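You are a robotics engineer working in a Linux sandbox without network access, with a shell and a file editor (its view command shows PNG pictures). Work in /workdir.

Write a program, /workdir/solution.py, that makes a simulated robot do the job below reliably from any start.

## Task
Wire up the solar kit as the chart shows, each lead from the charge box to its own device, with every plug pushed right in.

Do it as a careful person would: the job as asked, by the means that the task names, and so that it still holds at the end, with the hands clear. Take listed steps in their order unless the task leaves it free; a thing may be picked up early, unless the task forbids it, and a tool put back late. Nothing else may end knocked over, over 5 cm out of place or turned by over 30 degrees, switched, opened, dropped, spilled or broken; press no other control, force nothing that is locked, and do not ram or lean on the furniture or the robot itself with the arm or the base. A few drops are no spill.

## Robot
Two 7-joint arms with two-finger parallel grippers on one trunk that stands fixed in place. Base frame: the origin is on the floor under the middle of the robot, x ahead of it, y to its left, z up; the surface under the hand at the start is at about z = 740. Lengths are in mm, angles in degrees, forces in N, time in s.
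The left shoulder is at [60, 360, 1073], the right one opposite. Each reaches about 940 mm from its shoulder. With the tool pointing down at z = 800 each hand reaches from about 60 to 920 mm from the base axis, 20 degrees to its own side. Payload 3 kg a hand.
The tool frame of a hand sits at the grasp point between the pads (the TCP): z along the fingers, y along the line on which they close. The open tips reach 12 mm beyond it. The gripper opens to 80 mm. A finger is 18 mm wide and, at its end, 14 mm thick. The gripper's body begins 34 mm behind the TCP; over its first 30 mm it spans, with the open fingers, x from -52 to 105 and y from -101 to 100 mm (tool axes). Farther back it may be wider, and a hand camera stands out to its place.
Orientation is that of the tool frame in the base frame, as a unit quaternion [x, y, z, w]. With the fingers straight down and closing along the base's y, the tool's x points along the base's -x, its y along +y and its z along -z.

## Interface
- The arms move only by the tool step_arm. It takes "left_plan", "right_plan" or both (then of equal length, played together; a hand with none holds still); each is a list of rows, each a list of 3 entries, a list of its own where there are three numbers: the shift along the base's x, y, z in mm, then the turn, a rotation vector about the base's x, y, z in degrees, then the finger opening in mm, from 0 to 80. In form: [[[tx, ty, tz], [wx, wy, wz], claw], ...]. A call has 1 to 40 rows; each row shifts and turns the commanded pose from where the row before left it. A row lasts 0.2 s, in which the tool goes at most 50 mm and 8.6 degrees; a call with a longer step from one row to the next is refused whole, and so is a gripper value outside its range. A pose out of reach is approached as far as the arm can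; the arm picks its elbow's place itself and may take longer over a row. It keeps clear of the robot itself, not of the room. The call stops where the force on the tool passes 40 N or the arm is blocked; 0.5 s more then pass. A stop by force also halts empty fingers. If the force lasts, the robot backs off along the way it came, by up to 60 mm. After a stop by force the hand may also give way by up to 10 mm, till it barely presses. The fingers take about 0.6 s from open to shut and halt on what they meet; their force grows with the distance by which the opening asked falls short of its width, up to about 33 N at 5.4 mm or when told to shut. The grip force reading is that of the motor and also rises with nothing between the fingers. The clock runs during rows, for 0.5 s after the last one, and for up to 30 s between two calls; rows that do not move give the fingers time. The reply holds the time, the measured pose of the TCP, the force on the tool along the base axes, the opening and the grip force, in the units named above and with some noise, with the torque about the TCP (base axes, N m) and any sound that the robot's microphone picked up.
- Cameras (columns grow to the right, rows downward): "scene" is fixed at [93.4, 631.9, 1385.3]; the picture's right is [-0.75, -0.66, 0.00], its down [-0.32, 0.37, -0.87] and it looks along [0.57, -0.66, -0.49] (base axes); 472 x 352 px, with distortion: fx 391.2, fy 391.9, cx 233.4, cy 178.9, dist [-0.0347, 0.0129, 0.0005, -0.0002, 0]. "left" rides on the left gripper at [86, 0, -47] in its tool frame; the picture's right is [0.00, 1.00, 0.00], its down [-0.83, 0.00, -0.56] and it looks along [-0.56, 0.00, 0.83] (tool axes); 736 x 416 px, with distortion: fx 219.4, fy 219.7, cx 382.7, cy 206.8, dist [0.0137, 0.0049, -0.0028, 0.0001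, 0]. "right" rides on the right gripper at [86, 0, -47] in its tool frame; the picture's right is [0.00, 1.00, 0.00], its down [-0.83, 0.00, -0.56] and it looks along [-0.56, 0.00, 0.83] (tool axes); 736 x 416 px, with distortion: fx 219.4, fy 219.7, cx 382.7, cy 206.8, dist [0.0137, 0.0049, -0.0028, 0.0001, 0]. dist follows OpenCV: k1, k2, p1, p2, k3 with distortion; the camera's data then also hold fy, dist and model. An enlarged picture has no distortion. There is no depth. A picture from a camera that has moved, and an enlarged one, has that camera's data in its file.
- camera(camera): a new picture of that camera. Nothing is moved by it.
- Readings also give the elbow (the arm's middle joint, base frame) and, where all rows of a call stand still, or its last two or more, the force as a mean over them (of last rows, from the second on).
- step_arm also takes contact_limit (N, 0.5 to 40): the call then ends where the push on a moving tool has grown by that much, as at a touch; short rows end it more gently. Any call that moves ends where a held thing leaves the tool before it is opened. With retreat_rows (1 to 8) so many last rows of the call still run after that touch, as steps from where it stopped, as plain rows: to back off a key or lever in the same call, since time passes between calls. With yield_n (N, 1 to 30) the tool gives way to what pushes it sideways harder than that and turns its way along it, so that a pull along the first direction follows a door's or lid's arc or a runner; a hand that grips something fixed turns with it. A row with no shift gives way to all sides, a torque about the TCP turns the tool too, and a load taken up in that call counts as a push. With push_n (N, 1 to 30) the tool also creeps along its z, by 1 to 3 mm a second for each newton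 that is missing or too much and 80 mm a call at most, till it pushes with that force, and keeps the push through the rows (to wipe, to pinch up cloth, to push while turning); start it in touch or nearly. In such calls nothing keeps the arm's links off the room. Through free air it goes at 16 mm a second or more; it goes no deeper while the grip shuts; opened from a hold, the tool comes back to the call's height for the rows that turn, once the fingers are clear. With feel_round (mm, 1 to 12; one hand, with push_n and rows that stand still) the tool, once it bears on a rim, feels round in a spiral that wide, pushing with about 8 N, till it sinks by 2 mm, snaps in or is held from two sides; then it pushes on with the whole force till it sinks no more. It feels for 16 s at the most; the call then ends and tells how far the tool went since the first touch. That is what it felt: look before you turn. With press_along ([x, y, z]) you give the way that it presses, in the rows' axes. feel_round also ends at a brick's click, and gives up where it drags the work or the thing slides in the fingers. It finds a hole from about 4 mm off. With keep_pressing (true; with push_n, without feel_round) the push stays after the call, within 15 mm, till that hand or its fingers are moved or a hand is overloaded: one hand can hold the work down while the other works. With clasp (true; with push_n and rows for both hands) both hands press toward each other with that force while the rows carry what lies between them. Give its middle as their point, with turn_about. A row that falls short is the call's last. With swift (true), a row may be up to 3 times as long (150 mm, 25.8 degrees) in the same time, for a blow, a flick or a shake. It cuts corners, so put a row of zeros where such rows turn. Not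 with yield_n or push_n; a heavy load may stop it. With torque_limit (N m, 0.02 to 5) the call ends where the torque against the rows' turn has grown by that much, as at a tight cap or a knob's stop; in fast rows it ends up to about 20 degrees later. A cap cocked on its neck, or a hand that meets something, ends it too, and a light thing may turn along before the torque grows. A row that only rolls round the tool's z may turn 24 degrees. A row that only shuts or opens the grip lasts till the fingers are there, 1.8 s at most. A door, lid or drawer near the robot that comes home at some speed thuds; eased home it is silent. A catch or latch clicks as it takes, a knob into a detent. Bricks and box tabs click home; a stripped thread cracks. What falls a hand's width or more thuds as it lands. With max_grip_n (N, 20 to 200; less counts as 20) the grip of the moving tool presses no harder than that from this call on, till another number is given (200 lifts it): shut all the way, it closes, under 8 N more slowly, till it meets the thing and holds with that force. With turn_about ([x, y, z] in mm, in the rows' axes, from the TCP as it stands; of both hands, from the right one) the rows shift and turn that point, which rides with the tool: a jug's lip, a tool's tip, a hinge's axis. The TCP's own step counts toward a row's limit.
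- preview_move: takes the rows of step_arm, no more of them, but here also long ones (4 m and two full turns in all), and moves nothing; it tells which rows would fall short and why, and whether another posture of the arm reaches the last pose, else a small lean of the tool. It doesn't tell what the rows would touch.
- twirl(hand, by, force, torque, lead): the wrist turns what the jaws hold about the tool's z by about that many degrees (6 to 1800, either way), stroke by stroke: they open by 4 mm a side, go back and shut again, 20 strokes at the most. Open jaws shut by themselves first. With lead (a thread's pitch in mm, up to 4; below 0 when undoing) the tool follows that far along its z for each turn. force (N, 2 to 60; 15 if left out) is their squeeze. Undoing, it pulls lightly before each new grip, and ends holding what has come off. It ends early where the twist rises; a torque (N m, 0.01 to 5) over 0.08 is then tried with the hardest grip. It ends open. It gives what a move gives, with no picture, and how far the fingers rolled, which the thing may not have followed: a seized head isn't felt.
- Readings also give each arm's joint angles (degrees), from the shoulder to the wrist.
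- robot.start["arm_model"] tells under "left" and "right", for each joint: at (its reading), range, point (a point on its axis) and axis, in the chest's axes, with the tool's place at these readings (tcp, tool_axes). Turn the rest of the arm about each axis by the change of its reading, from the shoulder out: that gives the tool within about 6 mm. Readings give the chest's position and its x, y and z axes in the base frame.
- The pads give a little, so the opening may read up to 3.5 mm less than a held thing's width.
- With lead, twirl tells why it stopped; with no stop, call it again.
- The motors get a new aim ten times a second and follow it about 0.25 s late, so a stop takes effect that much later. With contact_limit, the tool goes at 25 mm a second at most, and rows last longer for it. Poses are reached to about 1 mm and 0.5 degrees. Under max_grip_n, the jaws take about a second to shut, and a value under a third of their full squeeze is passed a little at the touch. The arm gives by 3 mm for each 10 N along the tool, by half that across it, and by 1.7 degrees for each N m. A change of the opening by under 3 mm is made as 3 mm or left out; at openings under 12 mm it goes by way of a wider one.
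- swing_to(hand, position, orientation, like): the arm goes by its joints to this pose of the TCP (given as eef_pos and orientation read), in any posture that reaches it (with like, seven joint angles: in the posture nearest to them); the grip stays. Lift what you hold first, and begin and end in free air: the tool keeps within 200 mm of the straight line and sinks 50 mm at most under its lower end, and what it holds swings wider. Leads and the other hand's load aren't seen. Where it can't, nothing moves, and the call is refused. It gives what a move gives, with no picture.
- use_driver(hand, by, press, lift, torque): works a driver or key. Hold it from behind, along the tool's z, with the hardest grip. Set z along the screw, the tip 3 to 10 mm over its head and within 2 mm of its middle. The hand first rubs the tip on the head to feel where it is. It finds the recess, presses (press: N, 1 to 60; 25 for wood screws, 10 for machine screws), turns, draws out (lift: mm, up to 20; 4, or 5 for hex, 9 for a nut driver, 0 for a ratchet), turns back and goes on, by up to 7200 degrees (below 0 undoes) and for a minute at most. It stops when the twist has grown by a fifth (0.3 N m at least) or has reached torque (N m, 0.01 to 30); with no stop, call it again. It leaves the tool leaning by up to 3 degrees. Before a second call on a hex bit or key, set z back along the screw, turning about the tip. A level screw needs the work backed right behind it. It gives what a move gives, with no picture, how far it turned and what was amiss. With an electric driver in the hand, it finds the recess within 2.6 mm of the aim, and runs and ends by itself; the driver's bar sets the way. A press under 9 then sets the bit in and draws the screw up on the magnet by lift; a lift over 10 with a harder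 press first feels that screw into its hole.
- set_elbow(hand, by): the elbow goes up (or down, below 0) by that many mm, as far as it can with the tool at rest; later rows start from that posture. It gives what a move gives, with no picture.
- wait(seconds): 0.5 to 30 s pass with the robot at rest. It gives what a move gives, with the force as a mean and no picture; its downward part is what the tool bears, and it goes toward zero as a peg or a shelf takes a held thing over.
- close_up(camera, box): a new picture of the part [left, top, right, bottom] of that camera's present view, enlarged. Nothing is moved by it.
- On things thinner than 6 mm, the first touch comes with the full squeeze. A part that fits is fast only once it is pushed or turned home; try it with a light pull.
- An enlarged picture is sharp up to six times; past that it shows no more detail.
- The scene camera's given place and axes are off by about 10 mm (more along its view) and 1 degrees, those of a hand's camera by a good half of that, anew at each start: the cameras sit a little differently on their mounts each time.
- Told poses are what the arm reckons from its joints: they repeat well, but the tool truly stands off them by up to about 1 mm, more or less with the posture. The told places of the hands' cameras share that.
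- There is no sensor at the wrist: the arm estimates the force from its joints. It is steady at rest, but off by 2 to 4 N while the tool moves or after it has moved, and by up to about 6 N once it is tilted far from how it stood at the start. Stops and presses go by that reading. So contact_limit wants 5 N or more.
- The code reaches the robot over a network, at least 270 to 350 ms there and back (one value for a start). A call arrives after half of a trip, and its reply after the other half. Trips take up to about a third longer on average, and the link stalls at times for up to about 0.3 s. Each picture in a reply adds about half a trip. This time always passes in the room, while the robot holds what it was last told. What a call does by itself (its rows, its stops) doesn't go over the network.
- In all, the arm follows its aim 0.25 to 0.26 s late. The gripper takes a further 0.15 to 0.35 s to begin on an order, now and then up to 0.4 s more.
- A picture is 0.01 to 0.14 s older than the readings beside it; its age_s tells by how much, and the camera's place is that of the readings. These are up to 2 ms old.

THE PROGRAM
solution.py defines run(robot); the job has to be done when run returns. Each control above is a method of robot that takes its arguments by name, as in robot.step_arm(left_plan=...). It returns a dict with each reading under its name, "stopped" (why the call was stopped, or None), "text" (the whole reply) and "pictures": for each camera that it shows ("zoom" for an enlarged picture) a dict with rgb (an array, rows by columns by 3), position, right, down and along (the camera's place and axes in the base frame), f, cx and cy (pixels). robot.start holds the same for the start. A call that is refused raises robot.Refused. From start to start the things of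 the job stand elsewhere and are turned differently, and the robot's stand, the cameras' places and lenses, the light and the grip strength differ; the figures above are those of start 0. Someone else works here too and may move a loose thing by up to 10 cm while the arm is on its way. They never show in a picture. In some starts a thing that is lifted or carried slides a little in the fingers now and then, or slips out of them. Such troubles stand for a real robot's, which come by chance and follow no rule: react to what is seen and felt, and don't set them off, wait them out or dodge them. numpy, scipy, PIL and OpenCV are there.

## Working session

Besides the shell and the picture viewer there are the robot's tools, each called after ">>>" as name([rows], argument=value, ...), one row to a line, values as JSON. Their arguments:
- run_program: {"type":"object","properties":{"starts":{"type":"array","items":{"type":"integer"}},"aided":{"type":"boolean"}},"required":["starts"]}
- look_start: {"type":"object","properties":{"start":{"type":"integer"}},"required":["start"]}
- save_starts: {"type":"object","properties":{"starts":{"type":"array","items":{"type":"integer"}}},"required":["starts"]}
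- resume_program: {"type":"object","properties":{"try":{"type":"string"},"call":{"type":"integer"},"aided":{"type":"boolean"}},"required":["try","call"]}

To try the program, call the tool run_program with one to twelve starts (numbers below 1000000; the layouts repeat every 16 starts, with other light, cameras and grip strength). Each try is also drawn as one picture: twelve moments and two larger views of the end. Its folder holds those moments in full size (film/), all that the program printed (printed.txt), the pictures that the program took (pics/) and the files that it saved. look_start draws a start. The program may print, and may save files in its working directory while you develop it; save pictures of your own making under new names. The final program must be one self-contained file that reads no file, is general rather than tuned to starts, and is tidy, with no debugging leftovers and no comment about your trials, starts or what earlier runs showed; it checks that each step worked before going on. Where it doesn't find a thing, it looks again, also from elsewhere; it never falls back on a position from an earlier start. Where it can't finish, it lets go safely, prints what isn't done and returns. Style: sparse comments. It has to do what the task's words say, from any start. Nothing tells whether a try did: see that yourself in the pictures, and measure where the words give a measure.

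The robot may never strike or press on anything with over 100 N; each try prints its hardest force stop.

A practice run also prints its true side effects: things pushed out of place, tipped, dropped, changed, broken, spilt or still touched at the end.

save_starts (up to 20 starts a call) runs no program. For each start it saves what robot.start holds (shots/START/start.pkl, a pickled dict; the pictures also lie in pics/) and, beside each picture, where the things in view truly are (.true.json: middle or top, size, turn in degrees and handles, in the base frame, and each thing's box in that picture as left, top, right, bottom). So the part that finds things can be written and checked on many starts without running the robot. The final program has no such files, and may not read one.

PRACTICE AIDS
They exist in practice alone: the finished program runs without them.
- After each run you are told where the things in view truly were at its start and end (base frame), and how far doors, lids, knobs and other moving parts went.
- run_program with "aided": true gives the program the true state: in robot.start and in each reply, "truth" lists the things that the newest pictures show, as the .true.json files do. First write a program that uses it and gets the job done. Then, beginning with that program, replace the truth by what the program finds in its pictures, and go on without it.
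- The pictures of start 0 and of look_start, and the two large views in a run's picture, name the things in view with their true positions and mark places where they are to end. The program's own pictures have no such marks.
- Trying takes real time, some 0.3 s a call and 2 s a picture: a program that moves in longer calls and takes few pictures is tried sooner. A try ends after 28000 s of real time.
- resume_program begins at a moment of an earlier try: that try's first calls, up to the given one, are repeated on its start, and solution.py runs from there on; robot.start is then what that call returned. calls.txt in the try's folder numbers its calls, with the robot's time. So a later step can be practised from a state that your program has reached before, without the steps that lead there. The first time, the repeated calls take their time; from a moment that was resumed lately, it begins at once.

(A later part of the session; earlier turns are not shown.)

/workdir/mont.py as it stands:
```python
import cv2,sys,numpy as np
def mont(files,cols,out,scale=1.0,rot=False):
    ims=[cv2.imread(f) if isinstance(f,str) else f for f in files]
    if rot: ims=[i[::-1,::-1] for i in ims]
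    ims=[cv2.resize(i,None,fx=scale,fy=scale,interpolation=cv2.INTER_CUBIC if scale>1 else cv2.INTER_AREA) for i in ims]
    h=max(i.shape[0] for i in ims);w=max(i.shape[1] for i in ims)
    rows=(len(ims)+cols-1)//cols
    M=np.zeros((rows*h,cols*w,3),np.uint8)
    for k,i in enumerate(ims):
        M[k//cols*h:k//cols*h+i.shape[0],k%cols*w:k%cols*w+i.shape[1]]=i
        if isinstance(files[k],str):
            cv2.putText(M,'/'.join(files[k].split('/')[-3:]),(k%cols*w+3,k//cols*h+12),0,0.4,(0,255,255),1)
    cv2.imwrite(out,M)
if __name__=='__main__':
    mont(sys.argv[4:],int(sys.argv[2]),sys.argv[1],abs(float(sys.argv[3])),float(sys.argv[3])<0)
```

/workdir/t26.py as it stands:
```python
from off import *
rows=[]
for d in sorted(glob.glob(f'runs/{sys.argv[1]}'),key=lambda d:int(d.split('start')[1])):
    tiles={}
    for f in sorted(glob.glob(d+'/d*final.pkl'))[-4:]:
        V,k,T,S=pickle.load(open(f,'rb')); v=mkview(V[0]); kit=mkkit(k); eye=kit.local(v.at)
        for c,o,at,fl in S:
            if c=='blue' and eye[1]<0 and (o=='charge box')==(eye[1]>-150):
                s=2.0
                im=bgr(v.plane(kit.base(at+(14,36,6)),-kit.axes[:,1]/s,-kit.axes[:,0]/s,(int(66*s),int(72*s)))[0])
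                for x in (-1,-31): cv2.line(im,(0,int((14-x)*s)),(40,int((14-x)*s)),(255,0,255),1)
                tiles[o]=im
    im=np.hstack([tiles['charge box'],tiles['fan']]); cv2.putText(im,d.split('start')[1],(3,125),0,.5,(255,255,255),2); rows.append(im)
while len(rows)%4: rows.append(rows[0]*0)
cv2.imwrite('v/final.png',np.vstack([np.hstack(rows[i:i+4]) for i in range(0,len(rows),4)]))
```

```bash
cd /workdir && cat src/f_job.py src/m1.py src/z_dbg.py src/r1.py; cat mkres.py seg.sh brief.py
```

```text
# ---- the job ----

MIDDLE = (-185, 0)
SEARCH = [MIDDLE, (-370, 0)] + [(x, y * side) for x, y in ((-185, 300), (-370, 280), (-185, 540), (-370, 540)) for side in (1, -1)]
LANES = np.array([[(-420, 60), (-340, 635)], [(-335, 60), (-265, 635)], [(-250, 60), (-190, 635)]], float)


def survey_middle(place):
    return np.clip(place[:2], (-385, -540), (MIDDLE[0], 540)).astype(float)


def well_seen(scene, place, closely=False):
    return (abs(survey_middle(place) - scene.middle) < (0.4 if closely else 0.75) * scene.half).all()


class Job:
    def __init__(self, robot):
        self.robot = robot
        readings = dict(robot.start)
        self.arms = [Arm(robot, name, readings) for name in ("left", "right")]
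        self.working = None
        self.sockets, self.tried, self.unsorted, self.lanes = [], [], [], {}
        self.last_seen = {colour: [] for colour in CHART}
        self.moves, self.detours = Counter(), Counter()

    def use(self, arm):
        if self.working and (self.working is not arm or arm.contorted):
            self.working.rest()
        self.working = arm

    def clear_hand(self):
        """Sets down whatever is still held, opens, and lifts the hand away from the table and the devices."""
        arm = self.working
        if arm is None or arm.kit is None:
            return
        if arm.opening == 0 and arm.read("grip_width") > 0.8:
            x, y, z = arm.place
            low = arm.kit.local(arm.within_reach(arm.kit.base([min(x, -110), y, tip_drop(arm.tilt) + 4]), arm.axes)[0])
            arm.go((arm.kit.base([*low[:2], z]), arm.axes), step=5, contact_limit=TOUCH + 4)
            arm.go((arm.kit.base([*arm.place[:2], low[2]]), arm.axes), step=5, contact_limit=TOUCH)
            arm.grip(arm.read("grip_width") + 10)
        if arm.place[2] < 150:
            x, y, z = arm.kit.local(arm.at - arm.axes[:, 2] * 20 * (arm.axes[0, 2] > 0))
            stations = [x, y, z], [x - 3, y, max(z + 15, 75)], [min(x, TURNING_LINE), y, 170]
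            arm.go(*((arm.kit.base(p), arm.axes) for p in stations), step=24)

    def first_sight_of_box(self):
        ahead = np.array([750.0, 0.0, 790.0])
        for arm in self.arms:
            middle = find_box(View(arm.lens, arm.mount_error), ahead, 0, (100, 200, 40))
            if middle is not None:
                return middle
        for y in (0, 200, -200):
            arm = self.arms[y < 0]
            self.arms[y >= 0].rest()
            arm.go(([480, y, 1020], tool(0, 5)))
            middle = find_box(arm.look(around(ahead + Y * y, (120, 320, 60))), ahead + Y * y, 0, (140, 200, 40))
            if middle is not None:
                return middle
        raise Trouble("the charge box was not found")

    def measure_kit(self):
        middle = self.first_sight_of_box()
        self.working, devices = self.arms[0], {}
        for arm in self.arms[::-1]:
            self.use(arm)
            arm.kit = calibrate(arm, middle)
            arm.raise_elbow()
            devices.update(find_devices(arm, arm.kit, 220))
        for arm in self.arms:
            if len(devices) < len(CHART):
                self.use(arm)
                devices = {**find_devices(arm, arm.kit, 270), **devices}
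        for colour, y in BOX_SOCKETS.items():
            if colour in devices:
                self.sockets += [Socket(colour, "charge box", np.array([0, y, SOCKET_HEIGHT])),
                                 Socket(colour, CHART[colour], devices[colour])]

    def empty(self, colour=None):
        return [s for s in self.sockets if not s.filled and colour in (None, s.colour)]

    def arm_for(self, colour):
        """The arm on the side of this lead's device."""
        return self.arms[int([s for s in self.sockets if s.colour == colour][-1].at[1] < 0)]

    def view_from(self, eye, points):
        """A view from this place of the camera, with the fingers just out of the way of the points."""
        arm = self.working
        arm.opening = 80.0
        camera = arm.mount_at + arm.mount_axes @ arm.mount_error[:3]
        tilt = np.degrees(np.arctan2(points[:, 0].max() - eye[0], eye[2] - 30) - np.arctan2(camera[0] - 9, 12 - camera[2]))
        R = tool(arm.kit.yaw, tilt)
        goal, R = arm.within_reach(arm.kit.base(eye) - R @ camera, R)
        arm.go(arm.halfway(arm.place, arm.kit.local(goal), 0, tilt), (goal, R), step=48, spin=8.4)
        arm.raise_elbow()
        return arm.look(arm.kit.base(points))

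    def survey(self, place):
        """The scene round a place. Away from the devices the hand can come lower and see a smaller part better."""
        middle = survey_middle(place)
        scale, side = np.interp(middle[0], (-275, MIDDLE[0]), (0.7, 1.0)), self.working.side
        half = np.array([185, 280]) * scale
        eyes = [*middle, 0] + scale * np.array([(5, 120 * side, 340), (-95, -140 * side, 330), (-215, 40 * side, 320)])
        shots = [Shot(self.view_from(eye, around([*middle, 10], [*half, 10])), self.working.kit) for eye in eyes]
        scene = Scene(shots, middle, half, {colour: len(self.empty(colour)) for colour in CHART})
        for colour, places in self.last_seen.items():
            found = [plug.at[:2] for plug in scene.plugs if plug.colour == colour]
            places[:] = found + [p for p in places if not well_seen(scene, p) and distances(p, found) > 80]
        dbg_scene(self, scene)  #DBG
        return scene

    def check_sockets(self):
        """Looks along the row for sockets that have lost their plug."""
        lost = []
        for arm, on_box in product(sorted(self.arms, key=lambda a: a is not self.working), (True, False)):
            row = [s for s in self.sockets if s.at[1] * arm.side > 0 and (s.owner == "charge box") == on_box]
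            if any(s.filled for s in row):
                self.use(arm)
                middle = np.mean([s.at for s in row], 0)
                view = self.view_from((-130, middle[1], 260), around(middle - X * 25, (45, 150, 10)))
                dbg_save('final', ([_pack(view)], arm.kit.__dict__, _D['truth'], [(s.colour, s.owner, s.at, s.filled) for s in self.sockets]))  #DBG
                lost += [s for s in row if s.filled and s.shows_empty(view, arm.kit)]
        for socket in lost:
            dbg('NOTE LOST', socket.colour, socket.owner)  #DBG
            socket.filled = False
            self.last_seen[socket.colour].insert(0, socket.at[:2])

    def priced(self, near, moves, arms, extra):
        """The cheapest of these moves for these arms, with what hinders them added to their cost."""
        priced = []
        for move in sorted(moves, key=lambda m: m.cost):
            if move.wall_gap() < 2.5 or sum(m.cost < move.cost + extra for m in priced) > 3:
                continue
            cost = move.cost + extra + near.hindrance(move)
            cost += 2.5 * sum(kind == move.kind and np.linalg.norm(at - move.at) < 10 for kind, at in self.tried)
            for arm in arms:
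                strain = arm.strain(move.at, move.yaw, move.tilt) + (arm.strain(move.socket.at - X * 25, 0) if move.socket else 0)
                priced.append(replace(move, arm=arm, cost=cost + strain + 0.5 * (arm is not self.working)))
        return priced

    def ways_to_lay_out(self, near):
        """The leads that lie farthest from the devices go first, each to the outermost lane that is free."""
        arm = self.arm_for(near.plug.colour)
        free = LANES[sum(self.arm_for(colour) is arm for colour in self.lanes) % len(LANES)] * (1, arm.side)
        lane = self.lanes.get(near.plug.colour, free)
        holds = [replace(move, kind="lay out", lane=lane) for move in near.holds() if -10 <= move.behind <= 30]
        return self.priced(near, holds, [arm], 0)

    def ways_to_plug_in(self, near):
        socket = min(self.empty(near.plug.colour), key=lambda s: abs(s.at[1] - 0.7 * near.plug.at[1]))
        return self.priced(near, near.takes(socket), self.arms, 0)

    def options(self, scene, colours, ways):
        """All moves, the best first. A plug is only moved aside to make it or its neighbour easier to take."""
        options, wanted = [], [p for p in scene.plugs if p.colour in colours and well_seen(scene, p.at, p.score < 0.53)]
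        for plug in scene.plugs:
            if self.moves[plug.colour] >= MOVES_PER_LEAD or not any(np.linalg.norm(plug.at - p.at) < 60 for p in wanted):
                continue
            near = Surroundings(scene, plug, self.sockets)
            detour = (3.5 if plug in wanted else 8.0) + 2 * self.detours[plug.colour]
            moves = self.priced(near, near.holds(), self.arms, detour) + (ways(near) if plug in wanted else [])
            if plug.at[0] > near.open_ground + 8:
                plugs, cords = near.in_lane()
                moves += self.priced(near, near.rakes(), self.arms, detour - 2 + 6 * len(plugs) + 2 * cords)
            later = 4 * ramp(plug.at[0], -320, -120) + 3 * ramp(plug.score, 0.56, 0.44)
            options += [(replace(move, cost=move.cost + later), near) for move in moves]
        return sorted(options, key=lambda option: option[0].cost)

    def choose(self, options):
        for move, near in options[:10]:
            if move.cost < 30:
                self.use(move.arm)
                self.tried.append((move.kind, move.at))
                dbg('MOVE', move.kind, move.plug.colour, move.arm.name, move.at, 'yaw %.0f tilt %.0f open %.0f behind %.0f cost %.1f' % (move.yaw, move.tilt, move.opening, move.behind, move.cost), move.socket.owner if move.socket else '')  #DBG
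                if can_be_made(move):
                    return move, near
        return None

    def carry_out(self, move, near):
        colour, guarded = move.plug.colour, any(s.filled for s in self.sockets)
        if move.kind == "draw out":
            draw_out(move, near)
            return
        tip = pick_up(move, near, 100 if move.socket else carrying_height(move))
        if move.kind == "lay out":
            lay_out(move)
            self.unsorted.remove(colour)
            self.lanes[colour], self.last_seen[colour] = move.lane, list(move.lane)
            return
        if move.socket:
            carry(move, move.socket.at, 0, 110, guarded)
            plug_in(move, tip)
            if move.socket.filled:
                return
        elif move.plug.sag < -8 and abs(move.behind) < 10 and move.at[0] < TURNING_LINE:
            unkink(move, near)
        lay_down(move, near.resting_places(move, self.arm_for(colour)), guarded)

    def make(self, move, near):
        colour, move.arm.heard = move.plug.colour, ""
        self.moves[colour] += 1
        self.detours[colour] = self.detours[colour] + 1 if move.kind in ("lay aside", "draw out") else 0
        self.last_seen[colour] = [p for p in self.last_seen[colour] if np.linalg.norm(p - move.plug.at[:2]) > 1]
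        try:
            self.carry_out(move, near)
        except (Trouble, self.robot.Refused) as trouble:
            print(f"could not {move.kind} the {colour} lead this time: {trouble}")
            dbg('TROUBLE', trouble)  #DBG
        if not (move.socket and move.socket.filled):
            self.last_seen[colour].append(move.arm.place[:2])
        self.clear_hand()
        if "pop" in move.arm.heard:
            self.check_sockets()

    def advance(self, colours, ways, first=()):
        """Looks for these leads, first where they were last seen, and makes the best move. Tells whether there was one."""
        scenes, colours = [], [colour for colour in colours if self.moves[colour] < MOVES_PER_LEAD]
        while colours:
            known = sorted((p for colour in colours for p in self.last_seen[colour]), key=lambda p: -abs(p[1]))
            place = next((p for p in [*first, *known, *SEARCH] if not any(well_seen(s, p, True) for s in scenes)), None)
            if place is None:
                break
            if abs(place[1]) > 150:
                self.use(self.arms[int(place[1] < 0)])
            else:
                self.use(self.arm_for(colours[0]) if len(colours) == 1 else self.working)
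            scenes.append(self.survey(place))
            choice = self.choose(self.options(scenes[-1], colours, ways))
            if choice:
                self.make(*choice)
                return True
        return False

    def out_of_lane(self):
        """A lead that lies along its lane shows just one plug at the lane's inner end."""
        plugs = [plug for plug in self.survey((LANES[:, 0, 0].mean(), 0)).plugs if plug.score > 0.5]
        return [colour for colour, lane in self.lanes.items()
                if sum(p.colour == colour and np.linalg.norm(p.at[:2] - lane[0]) < 100 for p in plugs) != 1]

    def lay_out_leads(self):
        """Clears the ground before the sockets, so that no wired lead will come to lie on a loose one."""
        self.unsorted = [colour for colour in CHART if self.empty(colour)]
        for _ in range(3):
            while self.advance(self.unsorted, self.ways_to_lay_out, [MIDDLE]):
                pass
            self.unsorted = self.out_of_lane()
            if self.unsorted: dbg('NOTE STRAY', *self.unsorted)  #DBG
            if not self.unsorted:
                break

    def wire_up(self):
        """The leads that lie nearest to the devices go first."""
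        self.moves, self.detours = Counter(), Counter()
        order = [colour for colour in CHART if colour not in self.lanes] + list(self.lanes)[::-1]
        while waiting := [colour for colour in order if self.empty(colour)]:
            if not self.advance(waiting[:1], self.ways_to_plug_in):
                order.remove(waiting[0])

    def withdraw(self):
        self.clear_hand()
        if self.working:
            self.working.rest()
def run(robot):
    job = Job(robot)
    try:
        job.measure_kit()
        job.lay_out_leads()
        for _ in range(3):
            job.wire_up()
            job.check_sockets()
            if not job.empty():
                break
    except (Trouble, robot.Refused) as trouble:
        print(f"stopped: {trouble}")
    try:
        job.withdraw()
    except (Trouble, robot.Refused) as trouble:
        print(f"the hands may not be clear: {trouble}")
    undone = [f"{colour} lead to the {owner}" for colour in CHART for owner in ("charge box", CHART[colour])
              if not any(s.filled and (s.colour, s.owner) == (colour, owner) for s in job.sockets)]
    print("not done: " + ", ".join(undone) if undone else "all six leads are plugged in")
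import pickle as _pk, time as _tm, re as _re
np.set_printoptions(precision=1, suppress=True, linewidth=200)
cv2.setNumThreads(1)
_D = {'t': 0, 'n': 0, 'truth': None, 'calls': 0}
def dbg(*a):
    with open('dbg.txt', 'a') as f:
        print('%.0f' % _D['t'], *[round(x, 2) if isinstance(x, float) else x for x in a], file=f)
def dbg_move(arm, reply):
    _D['t'] = reply['t']
    if 'truth' in reply: _D['truth'] = reply['truth']
    R = arm.axes
    extra = ' '.join(l for l in reply['text'].split('\n') if not l.startswith(('t:', 'left_', 'right_', 'chest', 'left joints', 'right joints', 'stops so far')))
    extra = _re.sub(r'; the commanded pose.*', '', extra).replace('the force on the tool changed by as much as was asked', 'TOUCH')
    dbg('  mv', arm.name[0], arm.at if arm.kit is None else arm.place, 'y%.0f t%.1f' % (np.degrees(np.arctan2(-R[0, 1], R[1, 1])), np.degrees(np.arcsin(-R[2, 0]))), 'w', float(arm.read('grip_width')), 'F', arm.read('ft_force').round().astype(int), 'q', arm.read('joint angles').round().astype(int), extra)
def dbg_pic(name, rgb):
    _D['n'] += 1
    cv2.imwrite('d%03d_%s.jpg' % (_D['n'], name), np.clip(rgb, 0, 255).astype(np.uint8)[..., ::-1], [1, 92])
def dbg_save(name, obj):
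    _D['n'] += 1
    _pk.dump(obj, open('d%03d_%s.pkl' % (_D['n'], name), 'wb'))
def _pack(v):
    return {**v.__dict__, 'rgb': cv2.imencode('.jpg', v.rgb[..., ::-1], [1, 97, cv2.IMWRITE_JPEG_SAMPLING_FACTOR, cv2.IMWRITE_JPEG_SAMPLING_FACTOR_444])[1].tobytes()}
def dbg_scene(job, scene):
    y = (scene.middle, scene.half)
    loose = {c: len(job.empty(c)) for c in PAINT}
    dbg_save('survey', ([_pack(s.view) for s in scene.shots], job.working.kit.__dict__, _D['truth'], y, loose, [(s.colour, s.owner, s.at, s.filled) for s in job.sockets], job.tried, job.working.name))
    dbg('SCENE', _D['n'], 'at', '%d,%d' % tuple(scene.middle), 'found %d of %d' % (len(scene.plugs), sum(loose.values())), 'cpu %.0f' % _tm.process_time(), ' '.join('%s(%.0f %.0f %.0f|%.0f)%s' % (p.colour[:3], *p.at, p.yaw, '' if p.score > .55 and p.other > .08 else '?%.2f/%.2f' % (p.score, p.other)) for p in scene.plugs))
def dbg_held(move):
    a = move.arm; _D['move'] = move
    v = a.look(around(a.at - Z * 8, (22, 22, 22)))
    dbg_save('held', ([_pack(v)], a.kit.__dict__, _D['truth'], a.at, a.axes, move.plug.colour, move.behind, move.tilt, move.socket.at))
def dbg_tip(move):
    T = [t for t in _D['truth'] or [] if t['name'] == move.plug.colour + ' plug']
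    if T:
        t = min(T, key=lambda t: np.linalg.norm(t['centre'] - move.arm.at))
        dbg('    true plug-socket', move.arm.kit.local(t['centre']) - move.socket.at, 'in hand', t['centre'] - move.arm.at, 'yaw', wrap(t['yaw'] + 90), 'tilt', t['tilt'])
def dbg_true(what, arm, colour):
    dbg('    TRUE', what, ' '.join('(%.0f %.0f %.0f|%.0f t%.0f)' % (*arm.kit.local(t['centre']), wrap(t['yaw'] + 90), t['tilt']) for t in _D['truth'] or [] if t['name'] == colour + ' plug'))
def dbg_cam(arm, name):
    r = arm.robot.camera(camera='scene'); _D['truth'] = r.get('truth')
    dbg_pic(name, r['pictures']['scene']['rgb'])
def resumed(robot):
    robot.start['arm_model'] = {'left': {'point': [[60, 360, 0]]}, 'right': {'point': [[60, -360, 0]]}}
    robot.start['pictures'] = {n: robot.camera(camera=n)['pictures'][n] for n in ('left', 'right')}
    robot.start.setdefault('chest position', [0, 0, 1073])
    job = Job(robot)
    for arm in job.arms:
        m, yaw, e = {'left': ([720.5642143794047, -31.011237572688756, 792.635118080134], -0.02606141402216969, [3.8731214223661556, 2.270147621265552, 10.269545146702585, 0.24129091721214532, 0.03560314907749162, -0.4291496123483462]), 'right': ([718.1065697981122, -28.754228537098474, 791.1551783279084], 0.2461783683146785, [-0.22156265919472262, 3.5260316804341456, 4.3120706192087335, 0.0028426192485778187, 0.3020745159110177, -0.03762018816065907])}[arm.name]
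        arm.kit, arm.mount_error = Kit(np.array(m), yaw), np.array(e)
    job.sockets = [Socket(c, o, np.array(a), f) for c, o, a, f in [('red', 'charge box', [0.0, 100.0, 52.0], False), ('red', 'battery', [-1.5547529077873225e-14, 305.5855116792023, 52.329234760999725], False), ('yellow', 'charge box', [0.0, 60.0, 52.0], False), ('yellow', 'panel', [3.595023311489728e-14, 410.77046722769734, 51.97268390357499], False), ('white', 'charge box', [0.0, 20.0, 52.0], True), ('white', 'lamp', [1.297508622895487e-14, 200.20756243318323, 51.4910574555397], True), ('green', 'charge box', [0.0, -20.0, 52.0], False), ('green', 'lantern', [4.037904937164234e-15, -194.97179507017134, 51.85829770565032], False), ('blue', 'charge box', [0.0, -60.0, 52.0], True), ('blue', 'fan', [-6.485332023224572e-14, -424.8027021890506, 51.60898636393244], True), ('black', 'charge box', [0.0, -100.0, 52.0], False), ('black', 'radio', [-8.580736294312118e-14, -305.2237264946103, 51.15418518036602], False)]]
    job.working = job.arms[True]
    return job
def run(robot):
    job = resumed(robot)
    arm = job.working
    place = (-380, -48)
    for side in ((-1), -(-1), (-1)):
        scene = job.survey(place)
        plug = max((p for p in scene.plugs if p.colour == 'black'), key=lambda p: p.score)
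        move = Move('lay aside', plug, np.array([*plug.at[:2], 16.]), plug.yaw, 0, 27, 0, arm=arm)
        go_down(move, 5)
        w = arm.grip(0)
        print('width', w, plug.pose.round())
        arm.grip(27)
        if w < 14:
            topple(move, side)
            print('end', arm.place.round(), arm.read('ft_force'))
        job.clear_hand()
        if w > 14:
            break
# mkres.py RUN_start SCENE_N body.py : main that rebuilds the job as it was at that survey
from off import *
import re
d='runs/'+sys.argv[1]; n=int(sys.argv[2]); K={}
for f in sorted(glob.glob(d+'/d*survey.pkl')):
    V,k,T,y,loose,socks,tried,w=pickle.load(open(f,'rb')); v=mkview(V[0])
    K[w]=(k['middle'].tolist(),float(k['yaw']),[*(v.told_axes.T@(v.at-v.told_at)).tolist(),*rotvec(v.told_axes.T@v.axes).tolist()])
    if int(f[-14:-11])==n: S=[(c,o,a.tolist(),bool(fl)) for c,o,a,fl in socks]; W=w
open('src/r1.py','w').write(f'''def resumed(robot):
    robot.start['arm_model'] = {{'left': {{'point': [[60, 360, 0]]}}, 'right': {{'point': [[60, -360, 0]]}}}}
    robot.start['pictures'] = {{n: robot.camera(camera=n)['pictures'][n] for n in ('left', 'right')}}
    robot.start.setdefault('chest position', [0, 0, 1073])
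    job = Job(robot)
    for arm in job.arms:
        m, yaw, e = {K}[arm.name]
        arm.kit, arm.mount_error = Kit(np.array(m), yaw), np.array(e)
    job.sockets = [Socket(c, o, np.array(a), f) for c, o, a, f in {S}]
    job.working = job.arms[{W=='right'}]
    return job
'''+open(sys.argv[3]).read())
#!/bin/bash
# seg.sh RUN_start N : log between SCENE N and the next SCENE, without joints
awk -v n="$2" '$2=="SCENE"{p=($3==n)} p' runs/$1/dbg.txt | sed 's/ q \[[^]]*\]//; s/  */ /g; s/ hand out of reach, approached as far as the arm can/ OOR/' | cut -c1-${4:-190} | head -${3:-30}
import sys,glob,re
for d in sorted(glob.glob(f'runs/{sys.argv[1]}'),key=lambda d:int(d.split('start')[1])):
    out=[];n=0;prev=''
    for l in open(d+'/dbg.txt'):
        w=l.split()
        if len(w)<2 or w[1]=='mv' and 'passed its' not in l and 'pop' not in l and 'thud' not in l: continue
        if w[1]=='SCENE':
            n=w[2]
            if prev=='SCENE': out.append('@'+w[4])
        elif w[1]=='MOVE':
            m=re.search(r'\[(.*)\] yaw (\S+) tilt (\S+) open (\S+) behind (\S+) cost (\S+) ?(.*)',l); p=[round(float(x)) for x in m[1].split()]
            out.append(f'#{n} {"O" if w[3]=="out" and w[2]=="lay" else w[2][0].upper()} {w[4][:3]} {w[5][0]}({p[0]},{p[1]}|{m[2]})'+(f'b{m[5]}' if w[2]=='lay' else '')+f' c{float(m[6]):.0f} {m[7][:3]}'.rstrip())
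        elif w[1]=='place': out.append('>'+','.join(str(round(float(x))) for x in re.search(r'\[(.*)\]',l)[1].split()))
        elif w[1]=='TROUBLE': out.append(f'!!{w[0]}s '+' '.join(w[2:])[:38])
        elif w[1]=='seated': out.append('OK'+w[2])
        elif w[1]=='not': out.append('no')
        elif w[1]=='NOTE': out.append(' '.join(w[2:]))
        elif 'passed its limit' in l: out.append('FORCE'+re.search(r'limit at (\d+)',l)[1]+f'@{w[0]}s')
        if 'heard: pop' in l: out.append('POP@'+w[0])
        if 'thud' in l: out.append('THUD@'+w[0])
        prev=w[1]
    t=' '.join(out)+' '
    t=re.sub(r'((?:#\d+ L (\w+) \S+ c\d+ >\S+ ){2})(?:#\d+ L \2 \S+ c\d+ >\S+ )+',r'\1... ',t)
    if len(sys.argv)>2: t=re.sub(r'#\d+ P (\w+) \S+ c\d+ \w+ OK0',r'P\1',t); t=re.sub(r'#\d+ O (\w+) \S+ c\d+',r'O\1',t)
    print(d[5:],t,'\n')
```

```bash
cd /workdir; python3 brief.py '025_start*' s; python3 t26.py '025_*'; cat t16.py t8.py
```

```text
025_start83 Oyel Ogre Oblu Obla #5 D red r(-56,128|0) c9 Ored #7 D whi l(-54,-18|0) c8 Owhi @-190,540 Pwhi Pwhi Pred Pred #18 P bla r(-194,-623|-76) c3 rad lean0 lean4 lean4 no OK4 Pbla Pblu Pblu Pgre #28 L gre r(-404,-80|92)b0 c4 >-400,-52,120 Pgre Pyel Pyel  

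025_start84 Ogre Oyel Obla Oblu Owhi #6 D red l(-73,31|0) c8 Ored @-190,540 Pred Pred #13 L whi l(-320,597|88)b28 c6 >-263,628,75 #14 P whi l(-266,619|76) c1 lam FORCE40@639s OK0 #16 P whi l(-336,77|-92) c0 cha no OK4 Pblu #20 L blu r(-301,-122|97)b45 c7 >-261,-48,120 Pblu Pbla #25 P bla r(-324,-89|88) c0 cha lean0 lean4 lean4 no lean0 lean4 lean4 no lean0 lean4 lean4 no >-338,-64,120 Pbla Pyel Pyel Pgre Pgre  

025_start86 Oyel Ogre Oblu Obla Ored Owhi @-190,540 Pwhi Pwhi Pred Pred #16 P bla r(-193,-622|-76) c3 rad lean0 OK0 Pbla Pblu #22 P blu r(-329,-77|116) c0 cha lean0 lean4 lean4 no OK4 Pgre Pgre Pyel Pyel  

025_start87 Oyel Obla Oblu Owhi #5 L gre l(-236,193|-59)b28 c6 >-205,120,-15 Ogre #7 D red l(-56,107|0) c7 Ored @-190,540 Pred Pred Pgre Pgre #18 P whi l(-300,583|61) c1 lam lean0 OK0 Pwhi Pblu Pblu #26 L bla r(-370,-593|-50)b0 c4 >-373,-611,-90 #27 L bla r(-373,-607|-77)b0 c6 >-377,-635,-105 Pbla #30 P bla r(-420,-91|-30) c1 cha lean0 lean4 lean4 no lean0 lean4 lean4 no lean0 lean4 lean4 no >-304,-82,60 #32 P bla r(-330,-158|44) c1 cha lean0 lean4 OK0 Pyel #36 L yel l(-395,116|-113)b28 c4 >-292,75,-105 Pyel  

025_start89 Oyel Ogre Obla Oblu #5 D red r(-73,68|0) c7 Ored #7 D whi l(-59,-130|0) c9 !!405s the left hand was held up on its way #8 D whi l(-73,-151|0) c9 Owhi @-190,540 Pwhi Pwhi Pred Pred Pblu #21 P blu r(-251,-67|87) c2 cha lean0 lean4 lean4 no OK4 #23 P bla r(-338,-77|61) c0 cha !!850s the fingers did not get the black plug Pbla @-370,0 @-185,300 @-185,-300 @-370,280 @-370,-280 @-325,-521 #32 L bla r(-321,-512|-110)b28 c7 >-209,-503,-105 #33 P bla r(-207,-493|-104) c2 rad no OK4 Pgre Pgre Pyel Pyel  

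025_start90 Oyel Ogre Oblu Obla #5 D whi r(-67,-126|0) c8 Owhi #7 D red l(-49,78|0) c8 Ored @-190,540 #10 P red l(-215,608|70) c3 bat lean0 OK0 Pred Pwhi Pwhi Pbla Pbla Pblu Pblu Pgre Pgre #30 P yel l(-340,626|75) c1 pan lean0 OK0 #32 L yel l(-393,115|-113)b28 c6 >-316,85,-120 Pyel  

025_start93 Ogre Oblu Obla Oyel Ored Owhi @-190,540 Pwhi Pwhi Pred Pred Pyel Pyel #20 P bla r(-193,-617|-79) c3 rad lean0 lean4 OK0 Pbla #24 P blu r(-272,-594|-95) c1 fan lean0 OK0 Pblu Pgre Pgre  

025_start97 Oyel Ogre #3 L bla r(-206,-6|17)b-28 c7 >-181,-12,45 Obla THUD@260 #5 D red r(-49,115|0) c9 Ored #7 L blu l(-105,-15|279)b-28 c10 !!393s the left hand was held up on its way #8 D whi l(-54,-134|0) c10 Oblu Owhi @-190,540 Pwhi Pwhi Pblu Pblu Pred Pred Pbla Pbla Pgre #30 L gre r(-392,-10|39)b-28 c6 >-328,118,120 Pgre #33 P yel l(-341,626|75) c1 pan lean0 OK0 Pyel  

025_start108 Oyel Ogre Owhi Oblu Obla #6 D red l(-74,149|0) c8 Ored STRAY yellow Oyel @-190,540 Pred Pred #15 P bla r(-191,-623|-79) c3 rad lean0 OK0 #17 P bla r(-262,-90|62) c1 cha lean0 lean4 lean4 no OK4 Pblu Pblu Pwhi Pwhi Pgre #29 L gre r(-409,-53|87)b-28 c6 >-388,-38,105 Pgre Pyel Pyel  

025_start114 Oyel Ogre Obla Ored #5 L whi l(-103,-110|43)b65 c12 >-145,0,30 #6 L blu l(-148,-86|23)b-28 c8 >-145,-132,30 Oblu #8 L whi l(-156,-10|264)b-28 c11 >-145,24,60 Owhi THUD@499 STRAY blue #11 L blu r(-314,20|97)b45 c7 >-289,120,90 Oblu @-190,540 Pwhi #16 P whi l(-238,69|-114) c2 cha lean0 OK0 Pblu Pblu Pred #24 P red l(-342,85|-87) c0 cha lean0 OK0 Pbla Pbla Pgre Pgre Pyel Pyel  

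025_start120 Oyel Ogre Ored Oblu #5 D whi r(-83,-103|0) c7 Owhi @-370,0 @-185,300 @-304,540 #10 L bla l(-262,532|91)b0 c5 >-188,364,90 @-306,540 #12 L red l(-272,608|64)b-28 c11 >-250,604,75 @-306,540 #14 L bla l(-306,575|89)b0 c6 >-238,364,90 @-185,367 #16 L bla l(-223,368|49)b28 c11 >-193,116,-30 Obla STRAY green red #19 L gre r(-324,-126|80)b65 c14 >-289,0,90 Ogre @-267,529 @-370,0 @-185,300 @-185,-300 #25 L red r(-268,-469|316)b0 c7 >-313,-180,120 Ored @-186,-540 @-268,-179 #29 P bla r(-256,-64|25) c2 cha !!1008s the fingers did not get the black plug #30 P bla r(-272,-174|-43) c1 cha !!1050s the fingers did not get the black plug #31 P bla r(-266,-172|-37) c4 cha !!1087s the fingers did not get the black plug #32 P bla r(-263,-170|-29) c4 cha !!1125s the fingers did not get the black plug Pbla #35 L bla r(-220,-65|34)b-8 c6 >-145,77,45 #36 P bla r(-154,66|32) c4 rad !!1250s the fingers did not get the black plug #37 P bla r(-145,64|17) c6 rad !!1287s the fingers did not get the black plug #38 L bla r(-143,71|8)b0 c7 >-145,90,75 #39 P bla r(-154,78|44) c4 rad !!1356s the fingers did not get the black plug #40 P whi l(-192,626|78) c5 lam lean0 OK0 #42 P whi l(-255,89|-84) c1 cha lean0 OK0 Pblu Pblu Pred Pred #52 L gre r(-308,-562|-123)b28 c4 >-359,-575,-105 Pgre Pgre Pyel Pyel #65 L bla r(-138,81|16)b-8 c10 !!1975s something lies under the fingers #66 L bla r(-137,84|25)b-8 c14 !!1995s something lies under the fingers #67 P bla r(-153,77|25) c14 rad !!2027s the right hand was held up on its way #68 P bla r(-152,-95|50) c11 rad !!2057s something lies under the fingers #69 P bla r(-152,-94|49) c14 rad !!2078s something lies under the fingers #70 L bla r(-168,-105|50)b28 c13 !!2101s the fingers did not get the black plug #71 P bla r(-153,-76|-68) c13 rad !!2122s something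 lies under the fingers #72 L bla r(-141,-88|-10)b-8 c9 >-205,56,75 !!2149s the right hand was held up on its way #73 L bla r(-141,-81|-12)b-8 c14 >-241,-224,-45 !!2180s the right hand was held up on its way #74 P bla r(-164,-90|42) c11 rad FORCE40@2207s !!2207s something lies under the fingers #79 L bla r(-169,-105|53)b28 c11 !!2251s the fingers did not get the black plug #80 P bla r(-168,-81|-15) c13 rad !!2274s the right hand was held up on its way #81 L bla r(-167,-111|88)b-28 c14 !!2304s the fingers did not get the black plug #82 P bla r(-168,-91|55) c14 rad !!2326s something lies under the fingers #83 L bla r(-164,-80|-29)b0 c10 POP@2350 >-313,114,75 !!2354s the right hand was held up on its way LOST black charge box Pbla #90 P bla r(-184,-40|13) c12 rad FORCE50@2462s !!2462s the right hand was held up on its way FORCE54@2473s FORCE52@2476s FORCE53@2479s FORCE49@2482s FORCE63@2485s FORCE62@2488s FORCE49@2490s FORCE49@2493s FORCE50@2494s FORCE50@2496s FORCE50@2497s  

025_start127 Oyel Ogre Oblu #4 D red r(-53,170|0) c10 Ored #6 L bla r(-100,-66|55)b-28 c12 >-145,-48,-30 Obla #8 D whi l(-83,40|0) c8 Owhi STRAY black Obla @-190,540 Pwhi Pwhi Pbla #19 P bla r(-262,-79|16) c2 cha !!766s something lies under the fingers #20 L bla r(-260,-77|12)b0 c5 !!787s something lies under the fingers #21 P bla r(-262,-77|31) c4 cha !!823s the fingers did not get the black plug #22 L bla r(-249,-77|16)b0 c5 >-251,-17,105 #23 L bla r(-255,-35|62)b-8 c9 >-181,-46,-15 #24 L bla r(-190,-45|16)b0 c10 !!914s something lies under the fingers Pbla Pred Pred Pblu Pblu Pgre Pgre Pyel Pyel  

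from t8 import *
# crops of a plug in each shot, with the fitted box
rows=[]
for a in sys.argv[1:]:
    r,s,n,c=a.split(':'); V,kit,T,sc,job=load(glob.glob(f'runs/{r}_start{s}/d{int(n):03d}_survey.pkl')[0])
    p=[p for p in sc.plugs if p.colour==c][0]; print(a,p.pose.round(1),'%.2f'%p.score,[(kit.local(t['centre']).round(1),t['tilt']) for t in T or [] if t['name']==c+' plug' and np.linalg.norm(kit.local(t['centre'])-p.at)<20])
    ims=[]
    for v in V:
        q=v.project(kit.base(p.at)); k=3.0*np.linalg.norm(kit.base(p.at)-v.at)/v.f
        M=np.array([[-k,0,120+k*q[0]],[0,-k,75+k*q[1]]]); im=bgr(cv2.warpAffine(v.rgb,M,(240,150),flags=cv2.INTER_CUBIC)*1.3)
        for w in v.project(kit.base(p.at+around(np.zeros(3),p.half)@p.axes.T)): cv2.circle(im,tuple((M@[*w,1]).round().astype(int).tolist()),1,(255,0,255),-1)
        ims.append(im)
    cv2.putText(ims[0],a,(3,12),0,.4,(255,255,255),1); rows.append(np.hstack(ims))
if len(rows)%2: rows.append(rows[0]*0)
cv2.imwrite('v/crops.png',np.vstack([np.hstack(rows[i:i+2]) for i in range(0,len(rows),2)]))
from off import *
def load(f):
    V,k,T,y,loose,socks,tried,w=pickle.load(open(f,'rb'))
    V=[mkview(d) for d in V]; kit=mkkit(k)
    y=y if isinstance(y,tuple) else (np.array([-185.,y]),np.array([185.,280]))
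    sc=Scene([Shot(v,kit) for v in V],*y,loose); job=fake_job(kit,socks,tried,w)
    return V,kit,T,sc,job
def top(V,kit,i=1,k=1.5):
    img=V[i].plane(kit.base([20,400,3]),-kit.axes[:,1]/k,-kit.axes[:,0]/k,(int(440*k),int(800*k)))[0]
    return bgr(img)
if __name__=='__main__':
    run=sys.argv[1]; fs=[]
    for n in sys.argv[2:]:
        V,kit,T=load_survey(glob.glob(f'runs/{run}*/d{int(n):03d}_survey.pkl')[0])
        im=top(V,kit,1,.8); cv2.putText(im,n,(5,20),0,.7,(255,255,255),2); cv2.imwrite(f'v/t{n}.png',im); fs.append(im)
    while len(fs)%2: fs.append(fs[0]*0)
    cv2.imwrite('v/tops.png',np.vstack([np.hstack(fs[i:i+2]) for i in range(0,len(fs),2)]))
```

View /workdir/v/final.png

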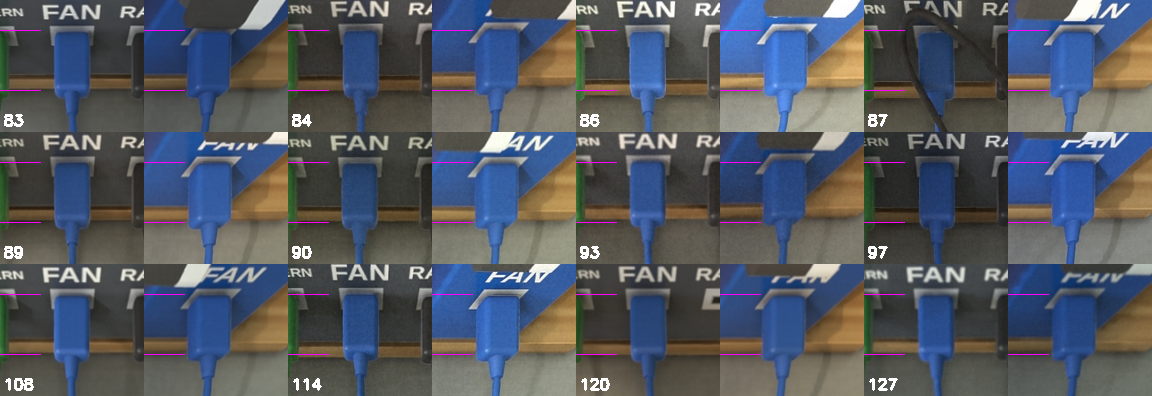

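```bash
cd /workdir && python3 t8.py 025_start120 1 4 6 7 10 16 && grep SCENE runs/025_start120/dbg.txt | head -12 | cut -c1-420
```

```text
77 SCENE 1 at -185,0 found 12 of 12 cpu 5 red(-80 82 8|-79) red(-52 91 7|-78) yel(-194 -137 7|113) yel(-225 -151 7|114) whi(-57 -143 7|105) whi(-90 -152 7|105) gre(-284 -16 7|-126) gre(-257 -35 7|-127) blu(-113 -58 6|95) blu(-79 -55 6|95) bla(-95 10 6|-91) bla(-62 9 7|-92)?0.64/0.07
141 SCENE 2 at -185,0 found 10 of 12 cpu 7 red(-81 82 9|-79) red(-52 91 8|-77) whi(-58 -143 8|104) whi(-90 -152 9|104) gre(-284 -16 7|-127) gre(-257 -36 8|-127) blu(-113 -58 6|94) blu(-79 -55 6|95) bla(-62 9 7|-91) bla(-95 9 7|-93)
202 SCENE 3 at -185,0 found 8 of 12 cpu 9 red(-77 60 7|29) red(-116 -17 7|50) whi(-90 -152 7|104) whi(-57 -144 8|104) gre(-322 -62 7|85) blu(-113 -58 6|96) blu(-79 -56 6|95) bla(-70 18 7|11)
264 SCENE 4 at -185,0 found 6 of 12 cpu 11 red(-333 62 10|-90) whi(-58 -143 8|104) whi(-91 -152 8|104) gre(-318 -63 7|82) blu(-113 -58 6|95) blu(-79 -55 6|95)
326 SCENE 5 at -185,0 found 5 of 12 cpu 13 red(-333 62 9|-89) whi(-100 -95 7|90) whi(-57 -143 8|109) gre(-313 -62 7|80) blu(-330 -65 7|82)
350 SCENE 6 at -185,0 found 5 of 12 cpu 15 red(-333 61 9|-90) whi(-140 -96 7|105) whi(-56 -143 7|110) gre(-313 -62 7|80) blu(-330 -65 7|81)
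413 SCENE 7 at -185,0 found 4 of 12 cpu 17 red(-332 62 9|-89) whi(-253 81 9|-94) gre(-313 -62 7|80) blu(-330 -65 7|82)
422 SCENE 8 at -370,0 found 5 of 12 cpu 19 red(-333 61 10|-91) yel(-409 81 7|-93) whi(-254 80 8|-98) gre(-313 -62 7|79) blu(-330 -65 8|82)
439 SCENE 9 at -185,300 found 6 of 12 cpu 21 red(-333 63 9|-90) red(-284 581 8|60) whi(-253 81 7|-94) whi(-190 635 10|78) bla(-304 575 6|89) bla(-260 526 6|80)
447 SCENE 10 at -304,540 found 5 of 12 cpu 22 red(-284 583 7|62) yel(-339 633 8|75) whi(-190 635 10|74) bla(-306 576 6|90) bla(-262 532 7|91)
485 SCENE 11 at -185,0 found 4 of 12 cpu 24 red(-332 68 11|-91) whi(-253 81 9|-93) gre(-313 -62 7|79) blu(-330 -64 7|82)
497 SCENE 12 at -306,540 found 5 of 12 cpu 26 red(-285 583 7|64) yel(-339 634 8|75) whi(-190 635 10|74) bla(-306 576 7|89) bla(-173 365 6|75)
```

View /workdir/v/tops.png

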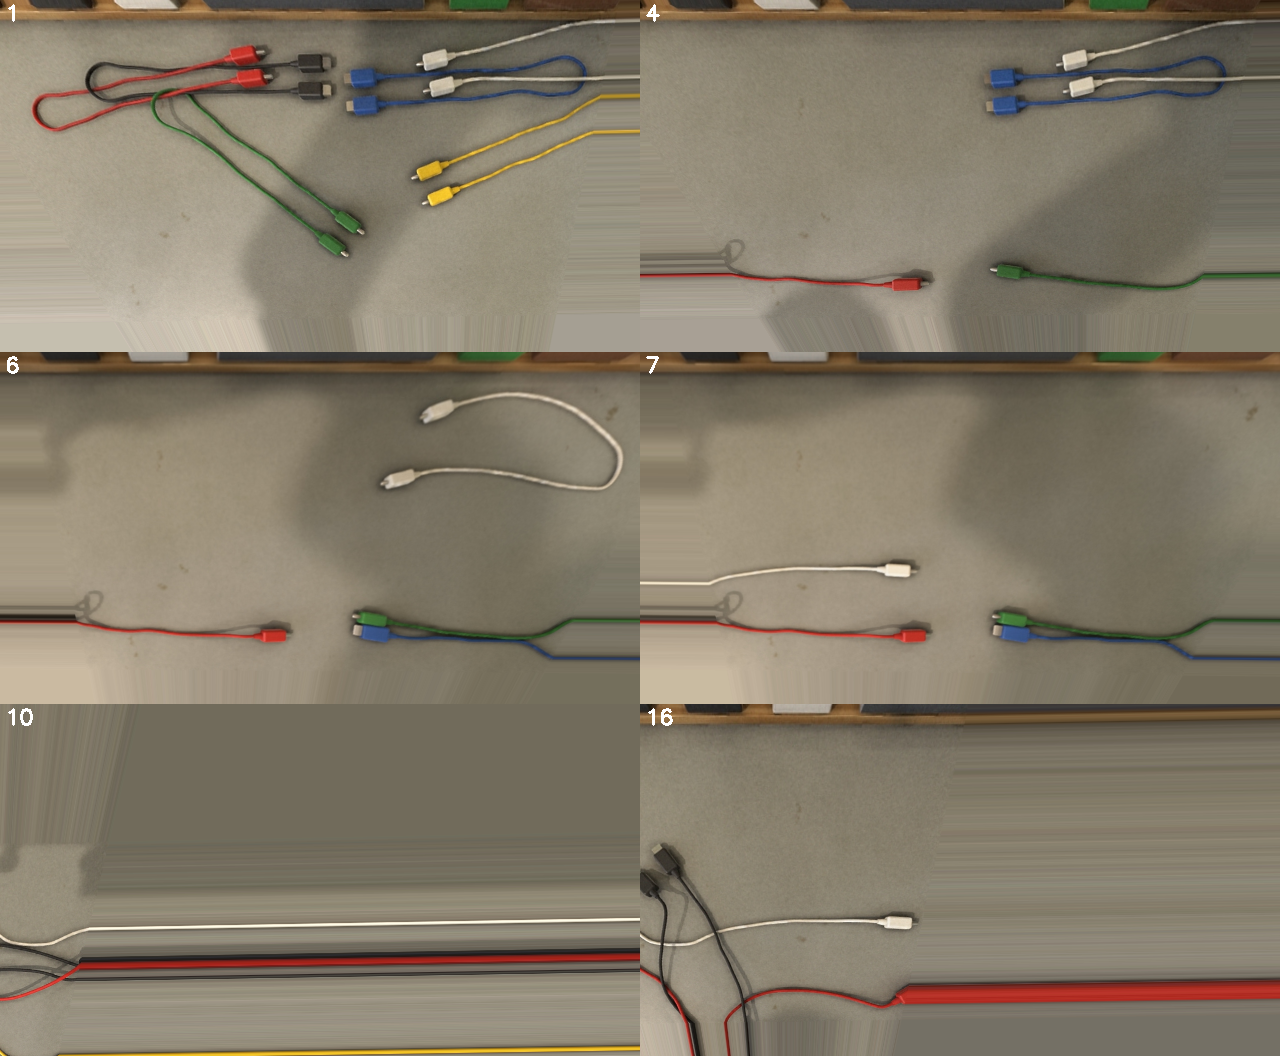

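```bash
cd /workdir && cat off.py && ./seg.sh 025_start120 29 40 200
```

```text
import glob, pickle, sys, time
def load_src(*names):
    g = {}
    src = ''.join(open(f).read() for f in sorted(glob.glob('/workdir/src/[a-h]_*.py')))
    exec(compile(src, 'src', 'exec'), g)
    g['dbg'] = lambda *a: None
    g['dbg_scene'] = lambda *a: None
    g['dbg_true'] = g['dbg_cam'] = g['dbg_pic'] = g['dbg_save'] = g['dbg_move'] = lambda *a: None
    return g
G = load_src(); globals().update({k: v for k, v in G.items() if not k.startswith('__')})
np.set_printoptions(precision=2, suppress=True, linewidth=200)
from mont import mont
def mkview(d):
    v = View.__new__(View); v.__dict__.update(d)
    if isinstance(v.rgb,bytes): v.rgb=np.ascontiguousarray(cv2.imdecode(np.frombuffer(v.rgb,np.uint8),1)[...,::-1])
    return v
def mkkit(d):
    return Kit(d['middle'], d['yaw'])
def load_survey(f):
    V, k, T = pickle.load(open(f, 'rb'))[:3]
    return [mkview(d) for d in V], mkkit(k), T
def bgr(a): return np.ascontiguousarray(np.clip(a, 0, 255).astype(np.uint8)[..., ::-1])
def draw_scene(sc, k=2):
    H,W=sc.shape; img=np.full((H,W,3),120,np.float32)
    for c,P in sc.cords.items():
        ij=((P[:,:2]-sc.corner)/sc.CELL).round().astype(int); img[ij[:,0],ij[:,1]]=PAINT[c]
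    img=cv2.resize(img,None,fx=k,fy=k,interpolation=cv2.INTER_NEAREST); img=bgr(img)
    px=lambda p: tuple((((np.asarray(p)[:2]-sc.corner)/sc.CELL+.5)*k)[::-1].round().astype(int).tolist())
    for P in sc.cords.values():
        for q in P[P[:,2]>6]: cv2.circle(img,px(q),0,(0,128,255) if q[2]<20 else (255,0,255),-1)
    for p in sc.plugs:
        h=p.half; pts=[p.at+p.axes@q for q in ([-15,-h[1],0],[15,-h[1],0],[25,0,0],[15,h[1],0],[-15,h[1],0])]
        cv2.polylines(img,[np.array([px(q) for q in pts])],True,(255,0,255),1)
        for q in p.cord[::2]: cv2.circle(img,px(q),1,(255,255,0) if q[2]<6 else (0,128,255),-1)
    return np.ascontiguousarray(img[::-1,::-1])
def errors(sc,kit,T):
    out=[]
    for p in sc.plugs:
        ts=[t for t in T if t['name']==p.colour+' plug']
        if not ts: out.append((p,None)); continue
        t=min(ts,key=lambda t:np.linalg.norm(kit.local(t['centre'])-p.at))
        out.append((p,np.r_[(p.at-kit.local(t['centre']))@turn(Z,p.yaw),wrap(p.yaw+kit.yaw-t['yaw']-90),90-t['tilt']]))
    return out

def fake_job(kit, sockets=None, tried=(), working='left'):
    class R: start=pickle.load(open('/workdir/shots/0/start.pkl','rb'))
    job=Job(R); job.working=job.arms[working=='right']; job.tried=list(tried)
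    for a in job.arms: a.kit=kit; a.reaches=lambda *p: True
    for a in job.arms: a.rest=lambda: None
    dev=dict(zip(PAINT,(305,410,200,-195,-425,-305)))
    job.sockets=[Socket(*s) for s in sockets] if sockets else [Socket(c,o,np.array([0,y,52.])) for c in PAINT for o,y in (('charge box',BOX_SOCKETS[c]),(CHART[c],dev[c]))]
    return job
980 SCENE 29 at -268,-179 found 3 of 12 cpu 61 blu(-330 -66 6|87) bla(-249 -61 7|25) bla(-268 -179 7|-47)
980 MOVE plug in black right [-256. -64.4 17.2] yaw 25 tilt 28 open 27 behind 8 cost 1.5 charge box
985 mv r [-255.6 -64.6 115.1] y25 t18.1 w 27.3 F [ 1 0 -1] 
989 mv r [-256.1 -64.8 40.8] y25 t27.2 w 27.3 F [0 0 0] 
992 mv r [-255.7 -63.9 17. ] y25 t27.6 w 27.3 F [-1 1 1] 
993 mv r [-255.6 -63.9 17.3] y25 t27.8 w 11.4 F [0 1 1] 
995 mv r [-255.6 -63.9 17.3] y25 t27.8 w 27.3 F [0 0 1] 
998 mv r [-252.6 -54.1 43.8] y25 t-0.1 w 27.3 F [2 0 0] 
1000 mv r [-252.5 -54.2 43.8] y25 t-0.1 w 0.0 F [2 0 0] 
1003 mv r [-251.9 -54.3 32.7] y25 t-0.1 w 0.0 F [1 1 0] stopped in row 8 (right hand): TOUCH
1008 mv r [-263.4 -26.1 19. ] y25 t-0.2 w 0.0 F [0 1 5] 
1008 TROUBLE the fingers did not get the black plug as they should
1010 mv r [-267.3 -19.9 169.2] y25 t0.0 w 0.0 F [ 1 2 -2] 
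1013 mv r [-204.3 -264. 175.5] y-0 t-23.9 w 80.1 F [4 2 0] 
1015 mv r [-203.6 -263.6 175.9] y0 t-24.1 w 80.1 F [3 1 1] right OOR: row 1
1018 mv r [-263.1 -74.7 184.5] y-0 t-11.2 w 80.1 F [3 1 0] 
1020 mv r [-341. -205.6 192.6] y-0 t0.2 w 80.1 F [2 1 0] 
1021 mv r [-340.6 -205.2 192.3] y-0 t0.1 w 80.1 F [1 0 1] right OOR: row 1
```

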